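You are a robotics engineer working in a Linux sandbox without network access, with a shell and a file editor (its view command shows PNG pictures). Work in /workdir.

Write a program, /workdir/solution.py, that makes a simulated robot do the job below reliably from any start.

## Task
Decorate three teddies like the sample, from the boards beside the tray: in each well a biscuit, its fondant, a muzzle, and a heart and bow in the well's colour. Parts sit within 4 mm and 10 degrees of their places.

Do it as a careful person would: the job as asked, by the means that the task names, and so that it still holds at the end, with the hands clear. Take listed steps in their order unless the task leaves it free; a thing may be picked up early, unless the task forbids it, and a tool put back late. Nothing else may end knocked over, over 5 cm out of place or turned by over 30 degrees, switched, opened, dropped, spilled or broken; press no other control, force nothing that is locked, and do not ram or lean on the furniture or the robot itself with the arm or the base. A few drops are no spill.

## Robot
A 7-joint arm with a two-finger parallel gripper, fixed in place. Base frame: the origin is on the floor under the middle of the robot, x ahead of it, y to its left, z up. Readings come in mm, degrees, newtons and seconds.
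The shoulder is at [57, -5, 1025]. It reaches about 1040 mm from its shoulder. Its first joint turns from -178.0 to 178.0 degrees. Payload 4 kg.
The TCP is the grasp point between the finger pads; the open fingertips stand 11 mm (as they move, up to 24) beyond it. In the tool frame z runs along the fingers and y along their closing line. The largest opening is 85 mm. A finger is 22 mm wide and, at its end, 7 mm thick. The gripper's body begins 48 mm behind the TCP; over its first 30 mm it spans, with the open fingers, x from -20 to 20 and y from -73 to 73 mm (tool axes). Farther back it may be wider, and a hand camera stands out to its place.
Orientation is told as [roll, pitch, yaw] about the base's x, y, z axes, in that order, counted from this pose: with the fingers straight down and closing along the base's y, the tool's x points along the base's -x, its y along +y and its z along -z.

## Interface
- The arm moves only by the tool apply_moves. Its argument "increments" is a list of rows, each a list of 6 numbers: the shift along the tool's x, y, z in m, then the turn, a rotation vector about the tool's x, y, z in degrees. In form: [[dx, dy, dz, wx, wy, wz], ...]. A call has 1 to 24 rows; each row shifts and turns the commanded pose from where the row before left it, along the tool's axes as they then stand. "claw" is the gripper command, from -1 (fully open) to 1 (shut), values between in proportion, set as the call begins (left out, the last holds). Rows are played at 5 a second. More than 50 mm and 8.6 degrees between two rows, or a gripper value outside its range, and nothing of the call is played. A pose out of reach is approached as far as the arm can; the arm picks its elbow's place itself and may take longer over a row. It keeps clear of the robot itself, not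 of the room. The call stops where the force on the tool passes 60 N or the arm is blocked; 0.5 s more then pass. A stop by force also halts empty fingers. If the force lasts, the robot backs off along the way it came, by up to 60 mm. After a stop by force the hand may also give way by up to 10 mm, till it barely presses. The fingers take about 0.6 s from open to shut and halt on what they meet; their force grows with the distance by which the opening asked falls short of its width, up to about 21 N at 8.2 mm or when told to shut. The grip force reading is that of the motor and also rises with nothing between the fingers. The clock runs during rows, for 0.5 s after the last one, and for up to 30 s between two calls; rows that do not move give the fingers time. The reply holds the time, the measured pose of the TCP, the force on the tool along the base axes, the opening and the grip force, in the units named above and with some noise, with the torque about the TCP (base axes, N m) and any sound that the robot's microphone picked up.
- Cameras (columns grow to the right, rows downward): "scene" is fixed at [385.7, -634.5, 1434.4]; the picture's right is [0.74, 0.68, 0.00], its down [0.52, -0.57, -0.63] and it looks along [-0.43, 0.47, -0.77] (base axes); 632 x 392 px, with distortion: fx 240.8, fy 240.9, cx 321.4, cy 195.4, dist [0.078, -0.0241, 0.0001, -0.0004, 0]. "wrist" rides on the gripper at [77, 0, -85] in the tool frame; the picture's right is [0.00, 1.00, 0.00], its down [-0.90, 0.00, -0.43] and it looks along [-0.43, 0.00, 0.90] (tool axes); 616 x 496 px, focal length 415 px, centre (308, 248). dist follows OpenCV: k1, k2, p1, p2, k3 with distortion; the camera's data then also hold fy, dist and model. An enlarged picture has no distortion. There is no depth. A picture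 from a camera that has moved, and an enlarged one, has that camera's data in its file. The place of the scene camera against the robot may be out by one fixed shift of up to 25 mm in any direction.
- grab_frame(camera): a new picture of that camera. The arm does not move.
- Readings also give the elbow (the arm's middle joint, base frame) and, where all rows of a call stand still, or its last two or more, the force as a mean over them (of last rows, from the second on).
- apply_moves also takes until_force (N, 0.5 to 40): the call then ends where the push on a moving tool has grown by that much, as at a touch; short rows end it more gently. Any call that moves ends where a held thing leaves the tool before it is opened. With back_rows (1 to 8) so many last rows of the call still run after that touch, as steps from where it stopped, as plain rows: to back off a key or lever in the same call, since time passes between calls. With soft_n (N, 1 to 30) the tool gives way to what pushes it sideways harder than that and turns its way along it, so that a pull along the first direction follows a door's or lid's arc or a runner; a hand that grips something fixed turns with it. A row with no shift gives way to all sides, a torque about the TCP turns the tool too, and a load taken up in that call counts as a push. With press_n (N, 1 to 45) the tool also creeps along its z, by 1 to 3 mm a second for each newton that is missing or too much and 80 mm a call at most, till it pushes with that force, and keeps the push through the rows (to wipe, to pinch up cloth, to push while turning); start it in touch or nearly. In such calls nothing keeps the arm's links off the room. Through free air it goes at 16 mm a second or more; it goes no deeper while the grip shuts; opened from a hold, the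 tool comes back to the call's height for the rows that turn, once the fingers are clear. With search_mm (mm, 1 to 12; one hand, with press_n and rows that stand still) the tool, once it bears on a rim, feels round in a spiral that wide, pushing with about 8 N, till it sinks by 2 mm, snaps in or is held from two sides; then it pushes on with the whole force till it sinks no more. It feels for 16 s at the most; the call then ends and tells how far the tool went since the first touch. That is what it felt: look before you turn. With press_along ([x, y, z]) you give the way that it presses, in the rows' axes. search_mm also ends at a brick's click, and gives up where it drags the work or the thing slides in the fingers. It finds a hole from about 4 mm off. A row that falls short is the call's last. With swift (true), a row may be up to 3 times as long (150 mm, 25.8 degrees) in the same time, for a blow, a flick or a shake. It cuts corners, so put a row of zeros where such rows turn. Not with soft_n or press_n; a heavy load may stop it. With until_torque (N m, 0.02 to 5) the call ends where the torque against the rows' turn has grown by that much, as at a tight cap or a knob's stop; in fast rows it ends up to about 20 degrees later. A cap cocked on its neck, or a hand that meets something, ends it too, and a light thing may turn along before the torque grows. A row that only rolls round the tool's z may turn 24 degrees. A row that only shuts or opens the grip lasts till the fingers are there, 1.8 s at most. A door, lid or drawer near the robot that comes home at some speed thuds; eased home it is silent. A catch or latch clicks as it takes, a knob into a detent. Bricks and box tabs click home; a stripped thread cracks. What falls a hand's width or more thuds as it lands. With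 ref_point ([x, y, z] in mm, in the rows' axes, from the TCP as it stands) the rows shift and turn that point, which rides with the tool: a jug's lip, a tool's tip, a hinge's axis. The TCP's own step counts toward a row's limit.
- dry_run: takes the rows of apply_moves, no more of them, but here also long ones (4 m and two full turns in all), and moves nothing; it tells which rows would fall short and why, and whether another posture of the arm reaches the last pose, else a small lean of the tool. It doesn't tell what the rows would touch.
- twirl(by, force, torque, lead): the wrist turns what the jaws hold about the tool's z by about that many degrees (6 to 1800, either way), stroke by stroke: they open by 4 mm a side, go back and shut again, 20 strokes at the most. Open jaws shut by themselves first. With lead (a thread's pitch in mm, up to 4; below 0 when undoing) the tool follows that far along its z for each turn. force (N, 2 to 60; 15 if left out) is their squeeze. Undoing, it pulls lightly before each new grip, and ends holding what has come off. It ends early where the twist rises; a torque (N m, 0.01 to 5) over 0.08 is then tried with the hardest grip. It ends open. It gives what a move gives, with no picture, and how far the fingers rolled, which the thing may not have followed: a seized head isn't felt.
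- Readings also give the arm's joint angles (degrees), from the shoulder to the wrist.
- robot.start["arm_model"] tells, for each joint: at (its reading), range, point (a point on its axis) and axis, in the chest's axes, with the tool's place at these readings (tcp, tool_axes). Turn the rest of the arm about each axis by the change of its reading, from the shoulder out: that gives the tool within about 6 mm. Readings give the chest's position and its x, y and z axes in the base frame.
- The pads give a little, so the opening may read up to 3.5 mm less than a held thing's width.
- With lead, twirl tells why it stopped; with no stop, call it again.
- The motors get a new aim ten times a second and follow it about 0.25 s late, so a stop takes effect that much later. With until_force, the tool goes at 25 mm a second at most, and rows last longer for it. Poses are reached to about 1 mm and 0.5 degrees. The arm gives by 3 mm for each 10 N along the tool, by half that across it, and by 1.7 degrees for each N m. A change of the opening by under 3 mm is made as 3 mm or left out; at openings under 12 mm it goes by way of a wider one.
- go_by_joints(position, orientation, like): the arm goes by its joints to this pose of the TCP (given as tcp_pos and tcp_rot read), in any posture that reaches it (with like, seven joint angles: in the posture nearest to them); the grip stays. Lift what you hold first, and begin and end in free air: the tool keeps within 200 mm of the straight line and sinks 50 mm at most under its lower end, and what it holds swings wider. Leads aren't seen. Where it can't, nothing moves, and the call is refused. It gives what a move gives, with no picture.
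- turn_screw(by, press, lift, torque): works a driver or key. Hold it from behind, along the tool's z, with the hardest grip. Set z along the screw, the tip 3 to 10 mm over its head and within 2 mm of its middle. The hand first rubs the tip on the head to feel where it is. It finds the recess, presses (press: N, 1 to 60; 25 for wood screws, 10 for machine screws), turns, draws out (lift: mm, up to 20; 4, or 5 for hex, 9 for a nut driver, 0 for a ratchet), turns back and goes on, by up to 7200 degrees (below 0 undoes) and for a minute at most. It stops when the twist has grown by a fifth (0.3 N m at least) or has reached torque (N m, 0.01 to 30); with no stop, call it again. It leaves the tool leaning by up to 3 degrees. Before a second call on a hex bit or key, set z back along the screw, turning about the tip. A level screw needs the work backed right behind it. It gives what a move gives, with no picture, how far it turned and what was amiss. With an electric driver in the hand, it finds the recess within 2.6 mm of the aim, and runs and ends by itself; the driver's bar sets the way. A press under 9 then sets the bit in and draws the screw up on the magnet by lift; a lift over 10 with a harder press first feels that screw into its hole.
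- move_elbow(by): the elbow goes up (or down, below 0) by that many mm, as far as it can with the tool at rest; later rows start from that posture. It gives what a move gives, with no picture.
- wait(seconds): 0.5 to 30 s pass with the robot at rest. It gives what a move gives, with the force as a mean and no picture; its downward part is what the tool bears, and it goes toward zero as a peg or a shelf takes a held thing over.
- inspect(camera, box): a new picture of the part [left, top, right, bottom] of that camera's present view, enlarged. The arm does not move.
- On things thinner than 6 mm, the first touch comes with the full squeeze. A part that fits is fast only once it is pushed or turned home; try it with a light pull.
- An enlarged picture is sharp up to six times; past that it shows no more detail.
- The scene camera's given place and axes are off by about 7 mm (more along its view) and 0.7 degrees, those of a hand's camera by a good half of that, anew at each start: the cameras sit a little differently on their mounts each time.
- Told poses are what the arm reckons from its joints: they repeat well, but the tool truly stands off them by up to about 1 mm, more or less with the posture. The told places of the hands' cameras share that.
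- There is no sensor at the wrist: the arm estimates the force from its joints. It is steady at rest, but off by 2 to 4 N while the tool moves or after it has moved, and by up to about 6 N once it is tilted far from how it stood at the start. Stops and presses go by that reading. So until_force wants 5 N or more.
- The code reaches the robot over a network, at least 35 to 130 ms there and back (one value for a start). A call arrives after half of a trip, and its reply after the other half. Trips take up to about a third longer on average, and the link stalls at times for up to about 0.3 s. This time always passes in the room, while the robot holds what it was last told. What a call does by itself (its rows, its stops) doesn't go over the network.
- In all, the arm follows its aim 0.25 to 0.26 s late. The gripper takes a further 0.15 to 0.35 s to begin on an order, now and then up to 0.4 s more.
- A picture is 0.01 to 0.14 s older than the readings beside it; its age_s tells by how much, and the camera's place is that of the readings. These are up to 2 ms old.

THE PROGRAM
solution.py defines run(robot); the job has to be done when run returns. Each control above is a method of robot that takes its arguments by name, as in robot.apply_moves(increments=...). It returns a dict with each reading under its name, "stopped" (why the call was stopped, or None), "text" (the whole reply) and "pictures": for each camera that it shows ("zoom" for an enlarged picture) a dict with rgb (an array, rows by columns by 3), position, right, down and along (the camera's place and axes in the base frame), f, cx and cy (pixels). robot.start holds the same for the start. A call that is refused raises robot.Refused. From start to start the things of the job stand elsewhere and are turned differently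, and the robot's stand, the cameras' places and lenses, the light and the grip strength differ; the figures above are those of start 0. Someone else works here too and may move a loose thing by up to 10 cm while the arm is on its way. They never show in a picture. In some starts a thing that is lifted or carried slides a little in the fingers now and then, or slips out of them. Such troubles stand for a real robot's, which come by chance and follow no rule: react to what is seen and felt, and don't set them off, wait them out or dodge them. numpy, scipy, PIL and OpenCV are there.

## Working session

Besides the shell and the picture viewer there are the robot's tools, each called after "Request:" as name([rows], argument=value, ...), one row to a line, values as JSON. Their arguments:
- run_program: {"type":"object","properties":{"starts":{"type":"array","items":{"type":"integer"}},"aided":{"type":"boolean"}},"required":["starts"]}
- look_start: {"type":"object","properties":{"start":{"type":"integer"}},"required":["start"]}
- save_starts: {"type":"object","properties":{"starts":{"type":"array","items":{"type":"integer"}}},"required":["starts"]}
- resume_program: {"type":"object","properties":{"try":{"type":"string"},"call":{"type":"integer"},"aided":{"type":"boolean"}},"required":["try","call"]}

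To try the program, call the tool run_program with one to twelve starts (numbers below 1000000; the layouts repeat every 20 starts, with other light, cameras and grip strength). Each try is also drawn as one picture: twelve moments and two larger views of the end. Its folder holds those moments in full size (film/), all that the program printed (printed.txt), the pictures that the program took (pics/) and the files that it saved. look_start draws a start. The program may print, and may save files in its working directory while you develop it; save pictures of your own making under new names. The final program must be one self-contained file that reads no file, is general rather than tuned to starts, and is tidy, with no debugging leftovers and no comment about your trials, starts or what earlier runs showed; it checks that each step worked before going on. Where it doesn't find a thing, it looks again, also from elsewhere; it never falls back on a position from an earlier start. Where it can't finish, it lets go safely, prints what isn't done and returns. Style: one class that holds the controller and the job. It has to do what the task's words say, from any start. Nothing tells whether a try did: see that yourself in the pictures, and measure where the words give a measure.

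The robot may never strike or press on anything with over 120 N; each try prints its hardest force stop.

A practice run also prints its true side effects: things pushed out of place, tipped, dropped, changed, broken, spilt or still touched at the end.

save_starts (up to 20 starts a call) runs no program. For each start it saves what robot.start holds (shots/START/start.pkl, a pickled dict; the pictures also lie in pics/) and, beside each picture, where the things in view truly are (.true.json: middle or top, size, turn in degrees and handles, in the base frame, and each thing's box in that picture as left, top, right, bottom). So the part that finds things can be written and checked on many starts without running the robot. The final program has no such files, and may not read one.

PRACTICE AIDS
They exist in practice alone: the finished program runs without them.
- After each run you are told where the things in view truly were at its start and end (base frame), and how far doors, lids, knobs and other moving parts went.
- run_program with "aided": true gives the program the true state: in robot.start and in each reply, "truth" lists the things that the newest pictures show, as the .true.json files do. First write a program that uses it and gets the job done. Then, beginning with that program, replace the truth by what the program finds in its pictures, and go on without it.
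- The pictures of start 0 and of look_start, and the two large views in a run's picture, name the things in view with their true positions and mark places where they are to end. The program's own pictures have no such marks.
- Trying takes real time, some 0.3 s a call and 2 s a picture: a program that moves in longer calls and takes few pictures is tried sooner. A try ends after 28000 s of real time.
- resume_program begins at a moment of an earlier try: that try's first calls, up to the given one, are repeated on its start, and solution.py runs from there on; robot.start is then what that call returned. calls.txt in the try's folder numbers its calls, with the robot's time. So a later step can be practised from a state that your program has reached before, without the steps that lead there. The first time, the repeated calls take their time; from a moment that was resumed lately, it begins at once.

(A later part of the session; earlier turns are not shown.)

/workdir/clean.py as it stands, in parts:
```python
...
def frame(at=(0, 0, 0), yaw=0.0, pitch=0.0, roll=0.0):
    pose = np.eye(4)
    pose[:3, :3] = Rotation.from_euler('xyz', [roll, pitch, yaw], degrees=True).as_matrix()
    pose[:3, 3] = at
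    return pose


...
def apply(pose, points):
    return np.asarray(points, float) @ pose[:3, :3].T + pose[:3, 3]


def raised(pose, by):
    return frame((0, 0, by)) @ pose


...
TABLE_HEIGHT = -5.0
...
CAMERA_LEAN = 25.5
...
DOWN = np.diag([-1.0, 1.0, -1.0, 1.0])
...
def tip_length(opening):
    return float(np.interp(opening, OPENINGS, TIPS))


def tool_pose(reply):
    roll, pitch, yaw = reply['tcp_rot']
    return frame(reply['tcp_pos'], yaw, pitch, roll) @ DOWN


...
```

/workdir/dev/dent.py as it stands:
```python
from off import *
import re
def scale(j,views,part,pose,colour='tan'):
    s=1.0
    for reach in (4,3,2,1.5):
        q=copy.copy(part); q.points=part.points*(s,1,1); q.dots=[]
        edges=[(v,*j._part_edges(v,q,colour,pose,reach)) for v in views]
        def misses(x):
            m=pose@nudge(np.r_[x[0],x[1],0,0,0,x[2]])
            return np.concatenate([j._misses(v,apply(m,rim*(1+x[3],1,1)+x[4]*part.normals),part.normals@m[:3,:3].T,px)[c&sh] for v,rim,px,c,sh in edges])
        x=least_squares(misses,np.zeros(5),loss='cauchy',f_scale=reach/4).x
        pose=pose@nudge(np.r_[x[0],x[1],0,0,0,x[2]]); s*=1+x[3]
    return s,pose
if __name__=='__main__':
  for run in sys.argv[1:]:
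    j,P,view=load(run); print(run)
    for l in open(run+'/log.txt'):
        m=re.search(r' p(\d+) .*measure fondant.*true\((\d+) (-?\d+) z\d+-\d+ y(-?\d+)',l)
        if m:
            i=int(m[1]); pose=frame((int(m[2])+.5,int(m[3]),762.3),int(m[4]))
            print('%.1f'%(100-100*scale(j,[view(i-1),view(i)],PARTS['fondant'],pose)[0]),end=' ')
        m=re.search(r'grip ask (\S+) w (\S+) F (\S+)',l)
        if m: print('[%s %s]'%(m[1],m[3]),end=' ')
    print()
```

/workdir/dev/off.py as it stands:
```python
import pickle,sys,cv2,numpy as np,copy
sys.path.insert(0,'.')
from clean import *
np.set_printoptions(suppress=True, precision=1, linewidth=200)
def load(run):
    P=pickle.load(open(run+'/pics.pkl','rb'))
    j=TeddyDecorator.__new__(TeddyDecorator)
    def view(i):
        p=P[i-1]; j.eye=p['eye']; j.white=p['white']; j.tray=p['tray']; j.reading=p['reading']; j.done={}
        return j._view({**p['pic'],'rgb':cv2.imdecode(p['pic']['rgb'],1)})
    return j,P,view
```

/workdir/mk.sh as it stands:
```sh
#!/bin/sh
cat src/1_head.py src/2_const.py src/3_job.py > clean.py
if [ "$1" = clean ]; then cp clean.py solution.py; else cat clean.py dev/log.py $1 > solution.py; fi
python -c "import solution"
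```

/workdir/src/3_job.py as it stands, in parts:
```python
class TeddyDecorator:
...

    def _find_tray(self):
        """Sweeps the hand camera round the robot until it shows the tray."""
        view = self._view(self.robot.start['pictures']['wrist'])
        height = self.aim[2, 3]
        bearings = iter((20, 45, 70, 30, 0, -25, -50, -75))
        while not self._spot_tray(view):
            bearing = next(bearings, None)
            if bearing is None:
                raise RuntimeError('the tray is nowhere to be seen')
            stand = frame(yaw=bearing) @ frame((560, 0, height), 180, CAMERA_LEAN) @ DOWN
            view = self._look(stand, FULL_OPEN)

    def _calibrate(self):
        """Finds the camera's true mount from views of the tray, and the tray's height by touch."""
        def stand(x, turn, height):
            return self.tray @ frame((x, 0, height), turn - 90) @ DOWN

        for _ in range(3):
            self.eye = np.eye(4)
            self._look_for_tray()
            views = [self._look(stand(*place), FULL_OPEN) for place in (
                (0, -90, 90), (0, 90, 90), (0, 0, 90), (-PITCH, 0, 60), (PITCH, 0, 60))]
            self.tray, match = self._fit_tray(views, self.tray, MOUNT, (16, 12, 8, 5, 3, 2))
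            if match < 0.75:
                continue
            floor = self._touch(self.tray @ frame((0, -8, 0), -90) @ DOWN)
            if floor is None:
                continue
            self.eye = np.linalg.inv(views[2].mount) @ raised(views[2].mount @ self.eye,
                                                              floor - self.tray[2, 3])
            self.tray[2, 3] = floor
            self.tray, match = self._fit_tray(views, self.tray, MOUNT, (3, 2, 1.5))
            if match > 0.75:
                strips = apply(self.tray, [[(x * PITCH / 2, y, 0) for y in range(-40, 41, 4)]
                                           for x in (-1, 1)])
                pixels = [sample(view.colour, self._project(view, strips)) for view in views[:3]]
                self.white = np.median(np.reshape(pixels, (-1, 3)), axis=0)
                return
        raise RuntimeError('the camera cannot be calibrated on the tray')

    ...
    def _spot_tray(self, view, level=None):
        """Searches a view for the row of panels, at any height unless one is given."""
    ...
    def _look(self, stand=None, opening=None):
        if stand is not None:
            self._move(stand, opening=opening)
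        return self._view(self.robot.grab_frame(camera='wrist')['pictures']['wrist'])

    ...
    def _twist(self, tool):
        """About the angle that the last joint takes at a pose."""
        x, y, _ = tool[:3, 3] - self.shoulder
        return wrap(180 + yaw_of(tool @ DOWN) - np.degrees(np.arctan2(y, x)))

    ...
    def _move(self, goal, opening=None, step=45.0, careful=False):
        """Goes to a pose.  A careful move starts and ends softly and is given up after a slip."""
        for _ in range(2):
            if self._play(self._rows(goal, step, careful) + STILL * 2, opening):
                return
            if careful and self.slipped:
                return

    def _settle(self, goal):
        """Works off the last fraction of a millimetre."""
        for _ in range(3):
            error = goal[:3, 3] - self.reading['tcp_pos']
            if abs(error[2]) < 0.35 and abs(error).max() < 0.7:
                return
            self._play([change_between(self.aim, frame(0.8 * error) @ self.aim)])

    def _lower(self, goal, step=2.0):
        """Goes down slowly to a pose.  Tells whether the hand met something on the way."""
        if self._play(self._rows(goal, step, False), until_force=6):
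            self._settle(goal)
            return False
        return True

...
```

```bash
cd /workdir && ls runs/018_start107 && head -c 2500 runs/018_start107/calls.txt; python - <<'E'
import pickle
for r in ('105','107','108','100'):
    P=pickle.load(open(f'runs/018_start{r}/pics.pkl','rb'))
    print(r)
    for p in P[:8]: print('  ',p['reading'])
E
```

```text
calls.txt
film
film.png
log.txt
pics
pics.pkl
printed.txt
solution.py
1 11.0 s apply_moves
2 11.1 s grab_frame
3 16.9 s apply_moves
4 17.0 s grab_frame
5 21.5 s apply_moves
6 22.3 s apply_moves
7 22.4 s grab_frame
8 24.5 s apply_moves
9 25.4 s apply_moves
10 25.5 s grab_frame
11 26.4 s apply_moves
12 27.2 s apply_moves
13 27.3 s grab_frame
14 28.2 s apply_moves
15 29.0 s apply_moves
16 29.1 s grab_frame
17 29.9 s apply_moves
18 30.7 s apply_moves
19 30.9 s grab_frame
20 32.4 s apply_moves
21 33.1 s apply_moves
22 34.0 s apply_moves
23 34.8 s apply_moves
24 40.6 s apply_moves
25 46.1 s apply_moves
26 51.5 s apply_moves
27 57.1 s apply_moves
28 62.5 s apply_moves
29 63.9 s apply_moves
30 64.7 s apply_moves
31 65.7 s apply_moves
32 66.5 s apply_moves
33 67.3 s apply_moves
34 68.1 s apply_moves
35 69.9 s apply_moves
36 70.0 s grab_frame
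37 75.0 s apply_moves
38 75.8 s apply_moves
39 75.9 s grab_frame
40 77.8 s apply_moves
41 78.6 s apply_moves
42 78.7 s grab_frame
43 79.5 s apply_moves
44 80.3 s apply_moves
45 80.4 s grab_frame
46 81.3 s apply_moves
47 82.1 s apply_moves
48 82.2 s grab_frame
49 83.0 s apply_moves
50 83.8 s apply_moves
51 83.9 s grab_frame
52 85.5 s apply_moves
53 86.3 s apply_moves
54 87.1 s apply_moves
55 87.9 s apply_moves
56 93.3 s apply_moves
57 98.8 s apply_moves
58 104.5 s apply_moves
59 110.5 s apply_moves
60 116.0 s apply_moves
61 117.5 s apply_moves
62 118.3 s apply_moves
63 119.1 s apply_moves
64 119.9 s apply_moves
65 120.7 s apply_moves
66 121.5 s apply_moves
67 123.3 s apply_moves
68 123.4 s grab_frame
69 128.4 s apply_moves
70 129.2 s apply_moves
71 129.3 s grab_frame
72 131.4 s apply_moves
73 132.2 s apply_moves
74 132.3 s grab_frame
75 133.2 s apply_moves
76 134.0 s apply_moves
77 134.1 s grab_frame
78 134.9 s apply_moves
79 135.7 s apply_moves
80 135.8 s grab_frame
81 136.7 s apply_moves
82 137.5 s apply_moves
83 137.7 s grab_frame
84 139.3 s apply_moves
85 140.1 s apply_moves
86 140.9 s apply_moves
87 141.8 s apply_moves
88 147.6 s apply_moves
89 153.0 s apply_moves
90 158.4 s apply_moves
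91 163.9 s apply_moves
92 169.9 s apply_moves
93 171.7 s apply_moves
94 172.4 s apply_moves
95 173.3 s apply_moves
96 174.1 s apply_moves
97 174.9 s apply_moves
98 175.7 s apply_moves
99 176.9 s apply_moves
100 177.7 s apply_moves
101 180.1 s apply_moves
102 181.7 s apply_moves
103 181.8 s grab_frame
105
   {'clock': 10.3, 'tcp_pos': [525.7, 191.6, 1027.1], 'tcp_rot': [-0.2, 25.5, -160.2], 'width': 85.2, 'joint angles': [162.6, -14.6, 133.8, 104.1, 19.4, 41.3, -17.4]}
   {'clock': 15.8, 'tcp_pos': [488.3, 289.8, 923.4], 'tcp_rot': [-0.3, 25.6, -138.2], 'width': 85.2, 'joint angles': [173.3, -28.2, 131.8, 112.5, 39.6, 26.5, -23.8]}
   {'clock': 22.0, 'tcp_pos': [508.9, 303.4, 892.1], 'tcp_rot': [-0.1, 15.3, -175.3], 'width': 85.2, 'joint angles': [175.5, -65.2, 91.2, 97.2, 80.8, 85.1, -88.1]}
   {'clock': 26.1, 'tcp_pos': [526.5, 318.5, 860.0], 'tcp_rot': [-0.3, 5.9, -93.4], 'width': 85.2, 'joint angles': [175.4, -71.2, 93.6, 82.1, 69.6, 83.4, 10.0]}
   {'clock': 28.0, 'tcp_pos': [528.5, 317.0, 860.0], 'tcp_rot': [0.2, 5.9, -96.4], 'width': 85.2, 'joint angles': [175.2, -70.7, 94.1, 82.6, 69.9, 82.7, 6.7]}
   {'clock': 29.8, 'tcp_pos': [528.1, 317.4, 858.7], 'tcp_rot': [0.2, 5.9, -97.4], 'width': 85.2, 'joint angles': [175.2, -70.7, 94.3, 82.8, 70.0, 82.5, 5.7]}
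   {'clock': 32.2, 'tcp_pos': [590.4, 264.0, 813.4], 'tcp_rot': [0.0, -0.3, -137.9], 'width': 85.2, 'joint angles': [175.4, -73.1, 102.8, 72.5, 69.8, 83.7, -22.7]}
   {'clock': 45.9, 'tcp_pos': [700.7, 76.9, 956.5], 'tcp_rot': [0.0, 26.0, -138.2], 'width': 84.8, 'joint angles': [144.2, -76.0, 74.2, 78.5, 80.8, 82.0, -4.4]}
107
   {'clock': 11.0, 'tcp_pos': [526.5, 191.3, 1072.9], 'tcp_rot': [-0.1, 25.6, -160.0], 'width': 85.2, 'joint angles': [159.5, -12.1, 131.0, 98.1, 15.3, 49.0, -13.4]}
   {'clock': 16.9, 'tcp_pos': [482.3, 341.5, 924.7], 'tcp_rot': [0.2, 25.5, -134.2], 'width': 85.2, 'joint angles': [175.5, -35.1, 122.4, 107.9, 52.9, 34.7, -35.6]}
   {'clock': 22.3, 'tcp_pos': [491.6, 346.7, 910.9], 'tcp_rot': [0.0, 20.8, -151.2], 'width': 85.2, 'joint angles': [175.5, -58.2, 95.2, 101.7, 79.1, 71.2, -69.2]}
   {'clock': 25.4, 'tcp_pos': [505.6, 359.2, 885.1], 'tcp_rot': [0.1, 13.3, -108.3], 'width': 85.2, 'joint angles': [175.2, -70.1, 89.3, 88.6, 73.2, 78.2, -12.8]}
   {'clock': 27.2, 'tcp_pos': [507.1, 357.8, 883.0], 'tcp_rot': [-0.3, 12.9, -110.0], 'width': 85.2, 'joint angles': [175.2, -67.7, 93.1, 88.2, 70.1, 75.1, -12.7]}
   {'clock': 29.0, 'tcp_pos': [507.2, 357.7, 883.1], 'tcp_rot': [-0.3, 13.0, -109.9], 'width': 85.2, 'joint angles': [175.2, -67.7, 93.0, 88.2, 70.1, 75.1, -12.7]}
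   {'clock': 30.7, 'tcp_pos': [511.8, 354.9, 881.3], 'tcp_rot': [-0.1, 12.6, -111.3], 'width': 85.2, 'joint angles': [175.3, -66.9, 94.5, 87.8, 69.6, 74.4, -13.3]}
   {'clock': 69.9, 'tcp_pos': [485.0, 339.0, 924.1], 'tcp_rot': [0.1, 25.6, -133.2], 'width': 10.0, 'joint angles': [168.4, -68.5, 80.1, 107.9, 87.0, 76.8, -54.0]}
108
   {'clock': 9.7, 'tcp_pos': [525.9, 191.8, 1018.5], 'tcp_rot': [0.2, 25.5, -159.8], 'width': 85.2, 'joint angles': [23.9, 12.1, 1.0, 104.0, 1.9, 38.5, -4.1]}
   {'clock': 14.9, 'tcp_pos': [498.8, 286.8, 928.8], 'tcp_rot': [0.2, 25.3, -148.1], 'width': 85.2, 'joint angles': [31.7, 21.8, -2.5, 109.4, 4.9, 23.6, -6.0]}
   {'clock': 21.5, 'tcp_pos': [549.9, 317.4, 850.7], 'tcp_rot': [-0.1, 0.2, 121.7], 'width': 85.2, 'joint angles': [43.8, 47.9, 21.4, 72.3, -17.5, 62.8, -79.1]}
   {'clock': 28.1, 'tcp_pos': [549.8, 317.0, 850.9], 'tcp_rot': [0.0, 0.0, -58.5], 'width': 85.2, 'joint angles': [21.0, 49.6, -23.8, 71.0, 20.2, 63.4, 75.2]}
   {'clock': 31.5, 'tcp_pos': [549.9, 317.6, 850.5], 'tcp_rot': [0.0, -0.1, -148.4], 'width': 85.2, 'joint angles': [32.6, 47.2, -0.3, 71.5, 0.2, 61.4, -1.4]}
   {'clock': 33.1, 'tcp_pos': [504.8, 390.2, 820.1], 'tcp_rot': [0.0, -0.1, -148.4], 'width': 85.2, 'joint angles': [41.1, 50.3, -0.1, 71.1, 0.1, 58.7, -9.6]}
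   {'clock': 35.0, 'tcp_pos': [595.4, 244.0, 820.9], 'tcp_rot': [0.0, -0.1, -148.4], 'width': 85.2, 'joint angles': [23.8, 49.9, -1.1, 71.9, 1.0, 58.3, 6.6]}
   {'clock': 49.1, 'tcp_pos': [672.7, 44.1, 935.5], 'tcp_rot': [0.1, 25.6, -148.5], 'width': 85.2, 'joint angles': [-12.0, 34.2, -14.3, 87.6, -9.1, 37.6, 39.2]}
100
   {'clock': 8.5, 'tcp_pos': [427.4, 455.4, 930.4], 'tcp_rot': [0.2, 25.4, -128.0], 'width': 85.1, 'joint angles': [72.2, 30.2, 31.8, 99.0, -32.9, 32.6, 28.9]}
   {'clock': 15.0, 'tcp_pos': [462.8, 504.9, 844.7], 'tcp_rot': [0.0, -0.2, 141.3], 'width': 85.1, 'joint angles': [70.1, 62.6, 52.6, 54.7, -46.0, 80.0, -67.5]}
   {'clock': 21.6, 'tcp_pos': [463.9, 505.0, 845.1], 'tcp_rot': [0.1, 0.0, -38.5], 'width': 85.1, 'joint angles': [58.7, 56.7, 19.3, 53.7, -16.9, 71.8, 99.0]}
   {'clock': 25.1, 'tcp_pos': [463.6, 505.0, 845.1], 'tcp_rot': [-0.2, 0.1, -128.3], 'width': 85.1, 'joint angles': [65.3, 59.1, 37.4, 54.2, -32.8, 75.3, 17.1]}
   {'clock': 26.8, 'tcp_pos': [395.9, 559.2, 815.1], 'tcp_rot': [-0.1, -0.1, -128.7], 'width': 85.1, 'joint angles': [72.3, 61.8, 36.2, 53.8, -33.0, 72.9, 8.9]}
   {'clock': 28.7, 'tcp_pos': [530.8, 451.8, 815.2], 'tcp_rot': [0.0, 0.0, -128.5], 'width': 85.1, 'joint angles': [57.5, 62.0, 37.2, 53.8, -33.9, 73.2, 24.6]}
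   {'clock': 41.0, 'tcp_pos': [674.4, 287.6, 934.0], 'tcp_rot': [-0.1, 25.6, -127.6], 'width': 85.1, 'joint angles': [34.0, 42.9, 29.3, 73.9, -44.9, 53.5, 60.6]}
   {'clock': 44.4, 'tcp_pos': [594.6, 185.3, 934.5], 'tcp_rot': [-0.1, 25.6, -127.6], 'width': 85.1, 'joint angles': [28.5, 30.2, 28.0, 97.0, -46.5, 46.8, 76.6]}
```

```bash
cd /workdir && python - <<'E'
import pickle,numpy as np
np.set_printoptions(suppress=True,precision=2,linewidth=200)
s=pickle.load(open('shots/7/start.pkl','rb'))
print(s.keys()); print(s['arm_model'])
for k in range(20):
    s=pickle.load(open(f'shots/{k}/start.pkl','rb')); print(k,s['joint angles'],s['tcp_pos'],s['chest position'],s['elbow'])
E
```

```text
dict_keys(['stopped', 'text', 'clock', 'tcp_pos', 'tcp_rot', 'ft_force', 'ft_torque', 'width', 'gripper_force', 'joint angles', 'elbow', 'chest position', 'chest axes', 'pictures', 'arm_model'])
{'at': [72.83, 19.45, -0.25, 81.45, 0.05, 79.24, 107.04], 'range': [[-175.0, 175.0], [-126.0, 126.0], [-175.0, 175.0], [2.0, 145.0], [-175.0, 175.0], [-117.0, 117.0], [-175.0, 175.0]], 'point': [[60.0, 0.0, -128.4], [65.1, -1.6, 0.0], [91.9, 63.4, 198.4], [106.5, 132.2, 396.8], [159.9, 329.9, 357.4], [190.1, 429.5, 337.4], [189.7, 429.2, 169.9]], 'axis': [[0.0, 0.0, 1.0], [-0.9554, 0.2952, 0.0], [-0.0983, -0.3181, -0.943], [-0.9566, 0.2913, 0.0014], [-0.2858, -0.9395, 0.189], [-0.9567, 0.2912, 0.0006], [0.0013, 0.0021, 1.0]], 'slides': [False, False, False, False, False, False, False], 'tcp': [189.5, 428.9, 27.9], 'tool_axes': [[-1.0, -0.0021, 0.0013], [-0.0021, 1.0, -0.0021], [-0.0013, -0.0021, -1.0]]}
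0 [-31.8, 27.4, -64.0, 90.6, 25.1, 77.8, 145.0] [464.4, 74.4, 1027.4] [-0.1, -0.1, 1024.9] [215.7, -107.0, 1400.8]
1 [62.8, 17.4, -1.9, 86.6, 0.6, 76.0, 115.3] [246.4, 388.3, 1040.8] [0.1, 0.0, 1024.7] [122.1, 109.9, 1426.2]
2 [35.1, 15.7, -9.1, 90.5, 2.6, 74.0, 135.4] [366.2, 277.3, 1034.0] [-0.2, -0.1, 1024.7] [155.9, 60.9, 1430.1]
3 [32.8, 14.4, -10.4, 83.4, 2.6, 82.5, 136.7] [372.2, 269.9, 1082.0] [-0.1, -0.2, 1024.8] [150.1, 51.0, 1432.9]
4 [55.9, 19.0, -2.1, 94.4, 0.8, 66.5, 121.7] [287.8, 359.2, 988.3] [-0.1, -0.1, 1024.6] [141.0, 110.1, 1423.1]
5 [-30.0, 24.5, -66.1, 86.4, 22.5, 83.7, 143.4] [448.5, 98.9, 1068.0] [0.2, 0.0, 1024.5] [201.8, -93.1, 1410.1]
6 [49.3, 15.3, -2.1, 85.1, 0.5, 79.6, 128.6] [323.9, 326.3, 1065.0] [-0.1, 0.0, 1024.8] [136.0, 80.1, 1431.1]
7 [72.8, 19.4, -0.2, 81.4, 0.0, 79.2, 107.0] [189.5, 428.9, 1052.8] [0.1, 0.1, 1024.9] [106.0, 132.0, 1422.0]
8 [-23.1, 23.7, -65.1, 83.6, 21.5, 86.2, 138.4] [438.1, 140.2, 1084.2] [-0.1, -0.0, 1024.7] [206.9, -72.9, 1411.9]
9 [42.7, 14.2, -2.6, 82.3, 0.6, 83.4, 134.7] [354.2, 293.3, 1087.4] [-0.1, -0.1, 1024.7] [138.8, 66.0, 1432.9]
10 [59.0, 15.6, 1.4, 81.7, -0.5, 82.7, 122.6] [283.9, 361.6, 1081.0] [0.2, -0.1, 1024.9] [123.0, 94.0, 1430.2]
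11 [25.8, 24.2, -14.0, 77.1, 5.8, 79.3, 140.3] [450.1, 272.5, 1042.3] [-0.2, -0.1, 1024.8] [217.0, 69.9, 1408.9]
12 [0.3, 16.0, -32.9, 86.6, 8.7, 80.0, 146.5] [426.5, 171.8, 1067.2] [0.0, 0.2, 1024.8] [173.3, -6.1, 1430.1]
13 [88.5, 19.2, 5.8, 79.7, -2.0, 81.2, 97.3] [101.6, 448.2, 1064.1] [0.1, -0.1, 1024.9] [68.9, 139.0, 1422.0]
14 [26.7, 18.3, -13.1, 76.1, 4.2, 86.1, 140.6] [417.7, 257.7, 1094.1] [0.0, 0.1, 1024.9] [179.0, 54.1, 1424.9]
15 [75.8, 19.9, -1.1, 82.0, 0.3, 78.2, 103.2] [163.2, 438.5, 1046.4] [-0.1, 0.0, 1024.7] [99.9, 137.0, 1420.1]
16 [42.9, 14.7, -3.3, 84.9, 0.8, 80.5, 134.0] [350.9, 296.8, 1070.6] [-0.1, -0.0, 1024.8] [140.9, 67.8, 1431.9]
17 [23.3, 27.3, -16.2, 76.2, 7.5, 77.5, 140.7] [471.3, 270.8, 1022.7] [-0.1, 0.0, 1024.9] [238.1, 70.9, 1399.0]
18 [-37.5, 48.4, -82.2, 78.0, 47.9, 92.2, 141.5] [543.4, 1.1, 1016.4] [-0.1, -0.0, 1024.8] [299.9, -198.0, 1308.9]
19 [54.6, 12.1, 1.0, 86.4, -0.2, 81.4, 126.4] [294.8, 323.3, 1079.6] [-0.1, -0.0, 1024.8] [116.1, 68.9, 1436.1]
```

```bash
cd /workdir && for r in 100 101 102 103 104 106 108 109 110 111; do PYTHONPATH=dev python dev/dent.py runs/018_start$r | tr '\n' ' ' | cut -c1-215; echo; done; python dev/digest.py runs/017_start13 runs/017_start9 | grep -E "muzzle|heart|bow|==" | cut -c1-150; python - <<'E'
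import json
d=json.load(open('/workdir/shots/0/pics/000_wrist.true.json')) if __import__('os').path.exists('/workdir/shots/0/pics/000_wrist.true.json') else None
import pickle
P=pickle.load(open('/workdir/runs/018_start108/pics.pkl','rb'))
seen={}
for p in P:
    for t in p['truth']: seen.setdefault(t['name'],t)
for k,t in seen.items(): print({a:b for a,b in t.items() if a not in('box','boxes')})
E
```

```text
== runs/017_start13
2 muzzle: D ?p79(0,t180) =0.9/0
1 muzzle: D ?p91(0,t180) ?p93(0,t180) ?p99(0,t180) ?p102(0,t180) ?p105(0,t180) ?p108(0,t180) ?p113(0,t180) ?p116(0,t180) ?p118(0,t180) ?p121(0,t180) ?
0 muzzle: ?p130(0,t180) ?p133(0,t180) ?p136(0,t180) ?p139(0,t180) ?p144(0,t180) ?p147(0,t180) ?p149(0,t180) ?p152(0,t180) ?p155(0,t180) !FAIL
0 heart: D p162(0,t0)~t10 g0/0.4 x p165(0,t0)~t9 g6/1.6 S x p168(0,t0) g4/2.4 !reach [450.4, 398.1, 8 !reach [442.9, 403.8, 8 !reach [437.4, 407.5, 8 
1 heart: D ?p190(-5,t0) p192(-5,t0) g4/4.6 =0.5/0
2 heart: D p202(-6,t23)~t0 ?p204(-8,t32) p209(-8,t32)~t26 g10/4.1 =0.1/3
0 bow: D p219(-5,t0) T x p222(-5,t0) g2/4.2 T x p225(-5,t0) g4/4.8 T x p228(-5,t0) g1/4.7 =2.0/0
1 bow: D p238(0,t0) g3/3.7 =1.5/0
2 bow: D p248(9,t0) g3/3.9 =0.7/0
0 muzzle: ?p263(0,t180) ?p266(0,t180) ?p269(0,t180) ?p272(0,t180) ?p277(0,t180) ?p280(0,t180) ?p282(0,t180) ?p285(0,t180) ?p288(0,t180) !FAIL
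1 muzzle: ?p294(0,t180) ?p297(0,t180) ?p300(0,t180) ?p303(0,t180) ?p308(0,t180) ?p311(0,t180) ?p313(0,t180) ?p316(0,t180) ?p319(0,t180) !FAIL
0 muzzle: ?p331(0,t180) ?p334(0,t180) ?p337(0,t180) ?p340(0,t180) ?p345(0,t180) ?p348(0,t180) ?p350(0,t180) ?p353(0,t180) ?p356(0,t180) !FAIL
1 muzzle: ?p362(0,t180) ?p365(0,t180) ?p368(0,t180) ?p371(0,t180) ?p376(0,t180) ?p379(0,t180) ?p381(0,t180) ?p384(0,t180) ?p387(0,t180) !FAIL
== runs/017_start9
0 muzzle: D p133(9,t0) =0.7/0
0 heart: D p143(-5,t0) g1/4.1 =1.3/5
0 bow: D p153(-5,t21)~t26 g3/4.5 =0.2/0
2 muzzle: D =0.9/0
2 heart: D p417(0,t180)~t0 g11/4.6 =0.4/-4(9,t180)
2 bow: D p427(0,t180)~t14 g0/0.6 x p430(0,t180)~t14 g5/1.3 x p433(0,t180)~t14 g2/0.1 x p436(0,t180)~t14 g4/0.9 x p439(0,t180)~t13 g0/-0.4 x p442(0,t18
{'name': 'teddy tray', 'centre': [552.0, 323.0, 754.0], 'size': [270.0, 100.0, 9.0], 'yaw': -58.0, 'tilt': 0, 'foot_top_z': [750.0, 759.0]}
{'name': 'bare teddy biscuit', 'centre': [300.0, 614.0, 765.0], 'size': [60.0, 60.0, 6.0], 'yaw': -51.0, 'tilt': 0, 'foot_top_z': [762.0, 768.0]}
{'name': 'fondant teddy cover', 'centre': [705.0, 179.0, 764.0], 'size': [58.0, 58.0, 4.0], 'yaw': -38.0, 'tilt': 0, 'foot_top_z': [762.0, 766.0]}
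{'name': 'sugar muzzle', 'centre': [277.0, 489.0, 764.0], 'size': [14.0, 14.0, 5.0], 'yaw': -51.0, 'tilt': 0, 'foot_top_z': [762.0, 767.0]}
{'name': 'tummy heart', 'centre': [768.0, 27.0, 764.0], 'size': [19.0, 17.0, 4.0], 'yaw': -38.0, 'tilt': 0, 'foot_top_z': [762.0, 766.0]}
{'name': 'sugar bow', 'centre': [654.0, 77.0, 765.0], 'size': [21.0, 10.0, 5.0], 'yaw': -38.0, 'tilt': 0, 'foot_top_z': [762.0, 767.0]}
{'name': 'drying board', 'centre': [739.0, 88.0, 756.0], 'size': [250.0, 190.0, 12.0], 'yaw': -38.0, 'tilt': 0, 'foot_top_z': [750.0, 762.0]}
{'name': 'rolling pin', 'centre': [749.0, 381.0, 763.0], 'size': [228.0, 26.0, 26.0], 'yaw': 170.0, 'tilt': 0, 'foot_top_z': [750.0, 776.0]}
{'name': 'biscuit board', 'centre': [312.0, 517.0, 756.0], 'size': [250.0, 190.0, 12.0], 'yaw': -51.0, 'tilt': 0, 'foot_top_z': [750.0, 762.0]}
{'name': 'fondant heart', 'centre': [762.0, 534.0, 759.0], 'corners': [[796.0, 541.0, 759.0], [748.0, 562.0, 758.0], [736.0, 543.0, 758.0], [762.0, 502.0, 758.0]], 'top_z': 760.0}
{'name': 'heart cutter', 'centre': [637.0, 635.0, 760.0], 'size': [63.0, 58.0, 20.0], 'yaw': -45.0, 'tilt': 0, 'foot_top_z': [750.0, 770.0]}
{'name': 'fondant bear', 'centre': [415.0, 650.0, 758.0], 'corners': [[446.0, 663.0, 757.0], [411.0, 682.0, 757.0], [384.0, 645.0, 758.0], [425.0, 620.0, 758.0]], 'top_z': 759.0}
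{'name': 'kitchen scale', 'centre': [950.0, 217.0, 759.0], 'size': [170.0, 220.0, 18.0], 'yaw': -45.0, 'tilt': 0, 'foot_top_z': [750.0, 768.0]}
{'name': 'sample teddy', 'centre': [228.0, 552.0, 763.0], 'size': [74.0, 88.0, 16.0], 'yaw': -51.0, 'tilt': 0, 'foot_top_z': [755.0, 771.0]}
{'name': 'fondant trimming', 'centre': [298.0, 753.0, 758.0], 'corners': [[316.0, 748.0, 758.0], [284.0, 760.0, 758.0], [283.0, 759.0, 757.0], [310.0, 746.0, 757.0]], 'top_z': 759.0}
{'name': 'rolling board', 'centre': [382.0, 771.0, 753.0], 'size': [300.0, 200.0, 6.0], 'yaw': -45.0, 'tilt': 0, 'foot_top_z': [750.0, 756.0]}
{'name': 'kitchen scale tare button', 'centre': [928.0, 118.0, 769.0], 'handles': [[928.0, 118.0, 771.0]], 'moves': 'slides', 'axis': [0.0, 0.0, -1.0], 'now': -0.0, 'shut_open': [0.0, 2.0]}
{'name': 'pink gift box lid', 'centre': [1051.0, 55.0, 787.0], 'handles': [[1005.0, 9.0, 787.0]], 'moves': 'turns', 'axis': [-0.71, 0.71, 0.0], 'pivot': [1094.0, 98.0, 786.0], 'now': -0.0, 'shut_open': [0.0, 125.0]}
{'name': 'gift box', 'centre': [1054.0, 57.0, 768.0], 'size': [160.0, 115.0, 36.0], 'yaw': -45.0, 'tilt': 0, 'foot_top_z': [750.0, 786.0]}
{'name': 'rolled fondant sheet', 'centre': [468.0, 737.0, 758.0], 'corners': [[515.0, 759.0, 758.0], [445.0, 787.0, 758.0], [415.0, 724.0, 758.0], [501.0, 694.0, 758.0]], 'top_z': 759.0}Traceback (most recent call last):
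  File "/workdir/dev/dent.py", line 1, in <module>
    from off import *
  File "/workdir/dev/off.py", line 1, in <module>
    import pickle,sys,cv2,numpy as np,copy
ModuleNotFoundError: No module named 'cv2'
Traceback (most recent call last):
  File "/workdir/dev/dent.py", line 1, in <module>
    from off import *
  File "/workdir/dev/off.py", line 1, in <module>
    import pickle,sys,cv2,numpy as np,copy
ModuleNotFoundError: No module named 'cv2'
Traceback (most recent call last):
  File "/workdir/dev/dent.py", line 1, in <module>
    from off import *
  File "/workdir/dev/off.py", line 1, in <module>
    import pickle,sys,cv2,numpy as np,copy
ModuleNotFoundError: No module named 'cv2'
Traceback (most recent call last):
  File "/workdir/dev/dent.py", line 1, in <module>
    from off import *
  File "/workdir/dev/off.py", line 1, in <module>
    import pickle,sys,cv2,numpy as np,copy
ModuleNotFoundError: No module named 'cv2'
Traceback (most recent call last):
  File "/workdir/dev/dent.py", line 1, in <module>
    from off import *
  File "/workdir/dev/off.py", line 1, in <module>
    import pickle,sys,cv2,numpy as np,copy
ModuleNotFoundError: No module named 'cv2'
Traceback (most recent call last):
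  File "/workdir/dev/dent.py", line 1, in <module>
    from off import *
  File "/workdir/dev/off.py", line 1, in <module>
    import pickle,sys,cv2,numpy as np,copy
ModuleNotFoundError: No module named 'cv2'
Traceback (most recent call last):
  File "/workdir/dev/dent.py", line 1, in <module>
    from off import *
  File "/workdir/dev/off.py", line 1, in <module>
    import pickle,sys,cv2,numpy as np,copy
ModuleNotFoundError: No module named 'cv2'
Traceback (most recent call last):
  File "/workdir/dev/dent.py", line 1, in <module>
    from off import *
  File "/workdir/dev/off.py", line 1, in <module>
    import pickle,sys,cv2,numpy as np,copy
ModuleNotFoundError: No module named 'cv2'
Traceback (most recent call last):
  File "/workdir/dev/dent.py", line 1, in <module>
    from off import *
  File "/workdir/dev/off.py", line 1, in <module>
    import pickle,sys,cv2,numpy as np,copy
ModuleNotFoundError: No module named 'cv2'
Traceback (most recent call last):
  File "/workdir/dev/dent.py", line 1, in <module>
    from off import *
  File "/workdir/dev/off.py", line 1, in <module>
    import pickle,sys,cv2,numpy as np,copy
ModuleNotFoundError: No module named 'cv2'
```

View /workdir/runs/018_start108/film.png

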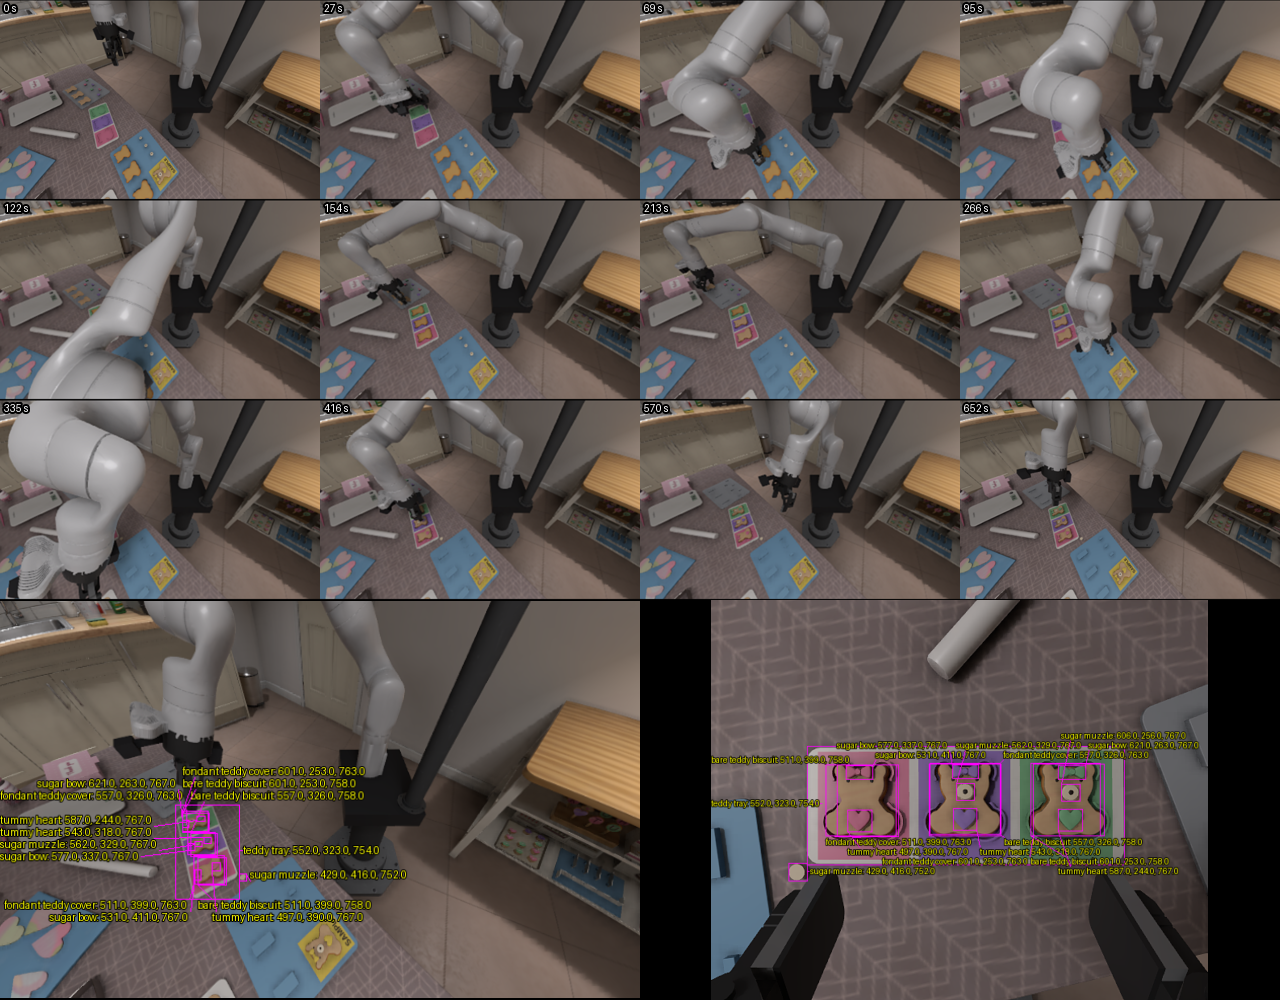

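```bash
cd /workdir && for r in 100 101 102 103 104 106 108 109 110 111; do python dev/dent.py runs/018_start$r | tr '\n' ' ' | cut -c1-200; echo; done; python - <<'E'
import pickle,numpy as np
np.set_printoptions(suppress=True,precision=0,linewidth=200)
for r in (100,101,102,103,104,106,108,109,110,111):
    P=pickle.load(open(f'runs/018_start{r}/pics.pkl','rb'))
    Q=np.array([p['reading']['joint angles'] for p in P]); print(r,Q.min(0),Q.max(0))
E
```

```text
runs/018_start100 [37.6 16.1] [55.1 12.7] [55.1 10.8] -0.4 [35.5 8.0] -0.2 -0.0 [35.5 7.6] -0.3 -0.0 [35.5 7.7] -0.2 [9.1 11.7] [9.1 12.4] [9.1 12.6] [14.3 10.5] [14.3 13.0] [14.3 12.3] [16.4 11.1] [1

runs/018_start101 [37.6 10.0] [37.6 9.7] [37.6 10.1] -0.3 [35.5 5.1] -0.6 -0.1 [35.5 5.7] -0.5 0.1 [35.5 6.1] 0.3 [9.1 6.4] [9.1 7.9] [9.1 8.5] [14.3 8.0] [14.3 8.0] [14.3 7.9] [16.4 8.3] [16.4 7.5] [

runs/018_start102 [37.6 21.9] [37.6 19.6] [37.6 23.6] -0.4 [35.5 11.3] -0.2 -0.1 [35.5 12.7] 0.1 0.0 [35.5 10.5] 0.9 [9.1 17.4] [9.1 21.8] [9.1 14.9] [14.3 18.1] [14.3 13.4] [14.3 16.8] [16.4 15.8] [1

runs/018_start103 [37.6 14.2] [37.6 13.8] [37.6 13.7] -0.8 [35.5 7.2] -0.6 -0.2 [35.5 8.2] -0.7 0.1 [35.5 6.2] -0.4 [9.1 10.7] [9.1 12.1] [9.1 12.8] [14.3 10.4] [14.3 9.9] [14.3 10.3] [16.4 10.4] [16.

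runs/018_start104 [37.6 12.3] [37.6 12.9] [37.6 12.7] -0.4 [35.5 6.7] -0.1 -0.2 [35.5 6.1] 0.2 0.1 [35.5 6.1] 0.3 [9.1 10.6] [9.1 11.3] [9.1 11.8] [14.3 9.7] [14.3 9.4] [14.3 10.0] [16.4 9.8] [16.4 9.

runs/018_start106 [37.6 19.2] [37.6 20.3] [37.6 20.6] -0.2 [35.5 8.1] -0.2 -0.0 [35.5 7.5] 0.2 0.3 [35.5 7.1] 0.7 [9.1 13.1] [9.1 14.6] [9.1 12.9] [14.3 10.4] [14.3 14.3] [14.3 12.5] [16.4 12.0] [16.4

runs/018_start108 [37.6 13.2] [37.6 12.4] [37.6 12.1] -0.4 [35.5 6.1] -0.1 -0.1 [35.5 6.6] -0.4 0.0 [65.4 4.3] -0.5 [9.1 10.0] [9.1 10.2] [9.1 9.1] [14.3 10.2] [14.3 9.7] [14.3 10.0] [16.4 9.5] [16.4 

runs/018_start109 [37.6 9.9] [37.6 10.1] [37.6 10.6] -0.3 [35.5 5.9] -0.6 -0.1 [35.5 6.4] -1.1 0.1 [35.5 7.0] 0.4 [9.1 8.0] [9.1 8.8] [9.1 9.0] [14.3 7.7] [14.3 7.5] [14.3 7.4] [16.4 8.2] [16.4 8.1] [

runs/018_start110 [37.6 18.3] [37.6 15.6] [37.6 19.3] -0.3 [35.5 9.5] -0.5 -0.1 [35.5 7.7] -1.2 0.1 [35.5 7.5] 0.0 [9.1 16.1] [9.1 16.9] [9.1 15.7] [14.3 15.8] [14.3 16.2] [14.3 14.1] [16.4 13.1] [16.

runs/018_start111 [37.6 15.8] [37.6 19.0] [37.6 18.1] -0.5 [35.5 8.2] -0.5 0.1 [35.5 7.2] -0.4 0.2 [35.5 6.4] -0.3 [9.1 12.9] [9.1 15.7] [9.1 14.6] [14.3 12.9] [14.3 12.9] [14.3 12.7] [16.4 12.7] [16.

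100 [  6.  25. -12.  26. -46.  29. -68.] [ 96.  72.  53. 102.  27.  81.  99.]
101 [ -34.   11.  -47.   28.    2.   25. -102.] [ 79.  72.  -2. 117.  48.  82.  56.]
102 [-20.  16. -38.  30. -45.  18. -93.] [ 80.  71.  56. 124.  44.  80.  95.]
103 [ -50.   11.  -60.   28.    3.   23. -103.] [ 76.  74.  -4. 121.  56.  84.  51.]
104 [-18.  16. -51.  38. -27.  20. -88.] [ 85.  68.  32. 119.  46.  78.  86.]
106 [ -5.  17. -25.  29. -44.  25. -78.] [ 96.  70.  54. 117.  33.  78.  89.]
108 [-55.  12. -66.  25. -18.  22. -92.] [ 88.  74.  21. 124.  54.  86.  75.]
109 [ -51.   15.  -67.   39.   16.   26. -105.] [ 67.  72. -19. 115.  58.  82.  51.]
110 [-14.  17. -34.  42. -42.  22. -82.] [ 94.  65.  51. 118.  38.  75.  96.]
111 [-29.  16. -52.  56. -44.  19. -92.] [ 78.  62.  54. 123.  46.  71. 100.]
```

```bash
cd /workdir && python - <<'E'
import re
s=open('src/3_job.py').read()
old=s[s.index("    def _find_tray(self):"):s.index("    def _calibrate(self):")]
new='''    def _find_tray(self):
        """Sweeps the hand camera round the robot until it shows the tray."""
        height = self.aim[2, 3]
        for bearing in (35, 10, 60, -15, 85, -40, -65):
            self._swing(frame(yaw=bearing) @ frame((560, 0, height), 180, CAMERA_LEAN) @ DOWN)
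            if self._spot_tray(self._look()):
                return
        raise RuntimeError('the tray is nowhere to be seen')

'''
s=s.replace(old,new)
s=s.replace('''    def _settle(self, goal):''','''    def _swing(self, goal):
        """Goes between two poses high over the table by the joints, ending with the elbow up."""
        x, y, _ = goal[:3, 3] - self.shoulder
        posture = [np.degrees(np.arctan2(y, x)), 30, 0, 90, 0, 45, self._twist(goal)]
        angles = Rotation.from_matrix((goal @ DOWN)[:3, :3]).as_euler('xyz', degrees=True)
        try:
            self.reading = self.robot.go_by_joints(
                position=goal[:3, 3].tolist(), orientation=angles.tolist(), like=posture)
            self.aim = tool_pose(self.reading)
        except self.robot.Refused:
            self._move(goal)

    def _settle(self, goal):''')
open('src/3_job.py','w').write(s)
E
cat > dev/x3.py <<'E'
class X(Logged):
    def run(s):
        s._find_tray(); print(s.reading['clock'],s.reading['joint angles']); s._calibrate()
        spot=s.tray@frame((0,-110,TABLE_HEIGHT))
        for lean in (0,30,40,50,60,70,-50,-60,-70,-78):
            def tool(h,l=lean): return spot@frame((0,0,h),0,l)@DOWN@frame((0,0,-tip_length(14)))
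            s._move(tool(70),opening=14); s._move(tool(55 if abs(lean)>=50 else 30),step=15)
            t=s._lower(tool(-3),step=1.5); r=s.reading
            tip=apply(np.linalg.inv(spot)@tool_pose(r),(0,0,tip_length(14)))
            print(lean,t,'tip',tip,'corner %.1f'%(11*abs(np.sin(np.radians(lean)))),'F',r['ft_force'],'T',r['ft_torque'],np.round(r['joint angles']),(r['stopped'] or '')[:30])
            s._move(raised(s.aim,40),step=20)
        s._move(tool(120,0))
    def score(s): pass
Logged=X
E
./mk.sh dev/x3.py
```

```text
(no output)
```

Request:
run_program(starts=[107], aided=true)

```text
start 107: the program ran to its end; ended at 157 s after 65 calls; force stops 0; side effects: none; picture: runs/019_start107/film.png
truly, at the start (base frame, mm): teddy tray middle [525.0, 380.0, 754.0], turned -44.0 degrees; bare teddy biscuit middle [270.0, 639.0, 765.0], turned -49.0 degrees; fondant teddy cover middle [675.0, 214.0, 764.0], turned -39.0 degrees; tummy heart middle [735.0, 61.0, 764.0], turned -39.0 degrees; sugar bow middle [623.0, 113.0, 765.0], turned -39.0 degrees; bare teddy biscuit middle [324.0, 577.0, 765.0], turned -49.0 degrees; fondant teddy cover middle [739.0, 163.0, 764.0], turned -39.0 degrees; tummy heart middle [610.0, 161.0, 764.0], turned -39.0 degrees; sugar bow middle [685.0, 63.0, 765.0], turned -39.0 degrees; bare teddy biscuit middle [378.0, 515.0, 765.0], turned -49.0 degrees; fondant teddy cover middle [803.0, 111.0, 764.0], turned -39.0 degrees; tummy heart middle [672.0, 111.0, 764.0], turned -39.0 degrees; sugar bow middle [748.0, 13.0, 764.0], turned -39.0 degrees; drying board middle [707.0, 122.0, 756.0], turned -39.0 degrees
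truly, at the end (base frame, mm): teddy tray middle [525.0, 380.0, 754.0], turned -44.0 degrees; bare teddy biscuit middle [270.0, 639.0, 765.0], turned -49.0 degrees; fondant teddy cover middle [675.0, 214.0, 764.0], turned -39.0 degrees; tummy heart middle [735.0, 61.0, 764.0], turned -39.0 degrees; sugar bow middle [623.0, 113.0, 765.0], turned -39.0 degrees; bare teddy biscuit middle [324.0, 577.0, 765.0], turned -49.0 degrees; fondant teddy cover middle [739.0, 163.0, 764.0], turned -39.0 degrees; tummy heart middle [610.0, 161.0, 764.0], turned -39.0 degrees; sugar bow middle [685.0, 63.0, 765.0], turned -39.0 degrees; bare teddy biscuit middle [378.0, 515.0, 765.0], turned -49.0 degrees; fondant teddy cover middle [803.0, 111.0, 764.0], turned -39.0 degrees; tummy heart middle [672.0, 111.0, 764.0], turned -39.0 degrees; sugar bow middle [748.0, 13.0, 764.0], turned -39.0 degrees; rolling pin middle [714.0, 416.0, 763.0], turned 170.0 degrees; biscuit board middle [285.0, 543.0, 756.0], turned -49.0 degrees; drying board middle [707.0, 122.0, 756.0], turned -39.0 degrees
8.4 [39.3, 10.6, -1.0, 95.3, 3.4, 48.8, -7.0]
0 True tip [-0.9 -0.4  0. ] corner 0.0 F [-1.1, -0.6, 1.2] T [-0.15, -0.18, 0.06] [ 24.  46. -21.  96.  23.  42.  78.] stopped in row 23: the force o
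30 True tip [0.4 0.5 5.4] corner 5.5 F [-0.4, 0.7, 0.1] T [-0.08, 0.01, 0.09] [ -1.  60. -39.  85.   7.  54. 107.] stopped in row 22: the force o
40 True tip [-0.5  0.2  7.3] corner 7.1 F [-1.7, 0.2, 0.9] T [0.07, -0.23, 0.06] [ -6.  67. -43.  80.   3.  60. 112.] stopped in row 19: the force o
50 True tip [-1.9 -0.   8.4] corner 8.4 F [-1.6, -0.8, 0.9] T [0.32, -0.14, 0.05] [ -9.  74. -46.  74.   1.  67. 117.] stopped in row 11: the force o
60 True tip [ 1.5 -0.4  9.5] corner 9.5 F [-1.5, 0.5, 1.1] T [0.07, -0.22, 0.19] [-11.  81. -48.  67.  -2.  76. 121.] stopped in row 11: the force o
70 True tip [ 0.2 -0.  11.7] corner 10.3 F [-1.0, 0.5, 0.7] T [0.14, -0.19, 0.12] [-11.  88. -50.  60.  -5.  84. 123.] stopped in row 8: the force on
-50 True tip [1.5 0.1 8. ] corner 8.4 F [-0.5, -0.2, 1.9] T [0.0, 0.02, -0.07] [67. 59.  1. 90. 51. 65. 33.] stopped in row 11: the force o
-60 True tip [-0.5  0.3 19.3] corner 9.5 F [0.5, -0.4, 2.1] T [0.01, 0.34, -0.12] [72. 63.  3. 87. 53. 72. 29.] stopped in row 4: the force on
-70 True tip [-0.6  0.8 43.9] corner 10.3 F [-0.4, 0.5, 2.1] T [0.06, 0.38, -0.18] [76. 68.  6. 83. 53. 81. 29.] stopped in row 10: the force o
-78 True tip [ 2.3  1.3 60.2] corner 10.8 F [1.6, -0.4, 1.5] T [-0.02, 0.32, -0.15] [77. 70.  8. 82. 54. 85. 29.] stopped in row 4: the force on
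cpu 8 pics 7 notes 0 slips 0
```

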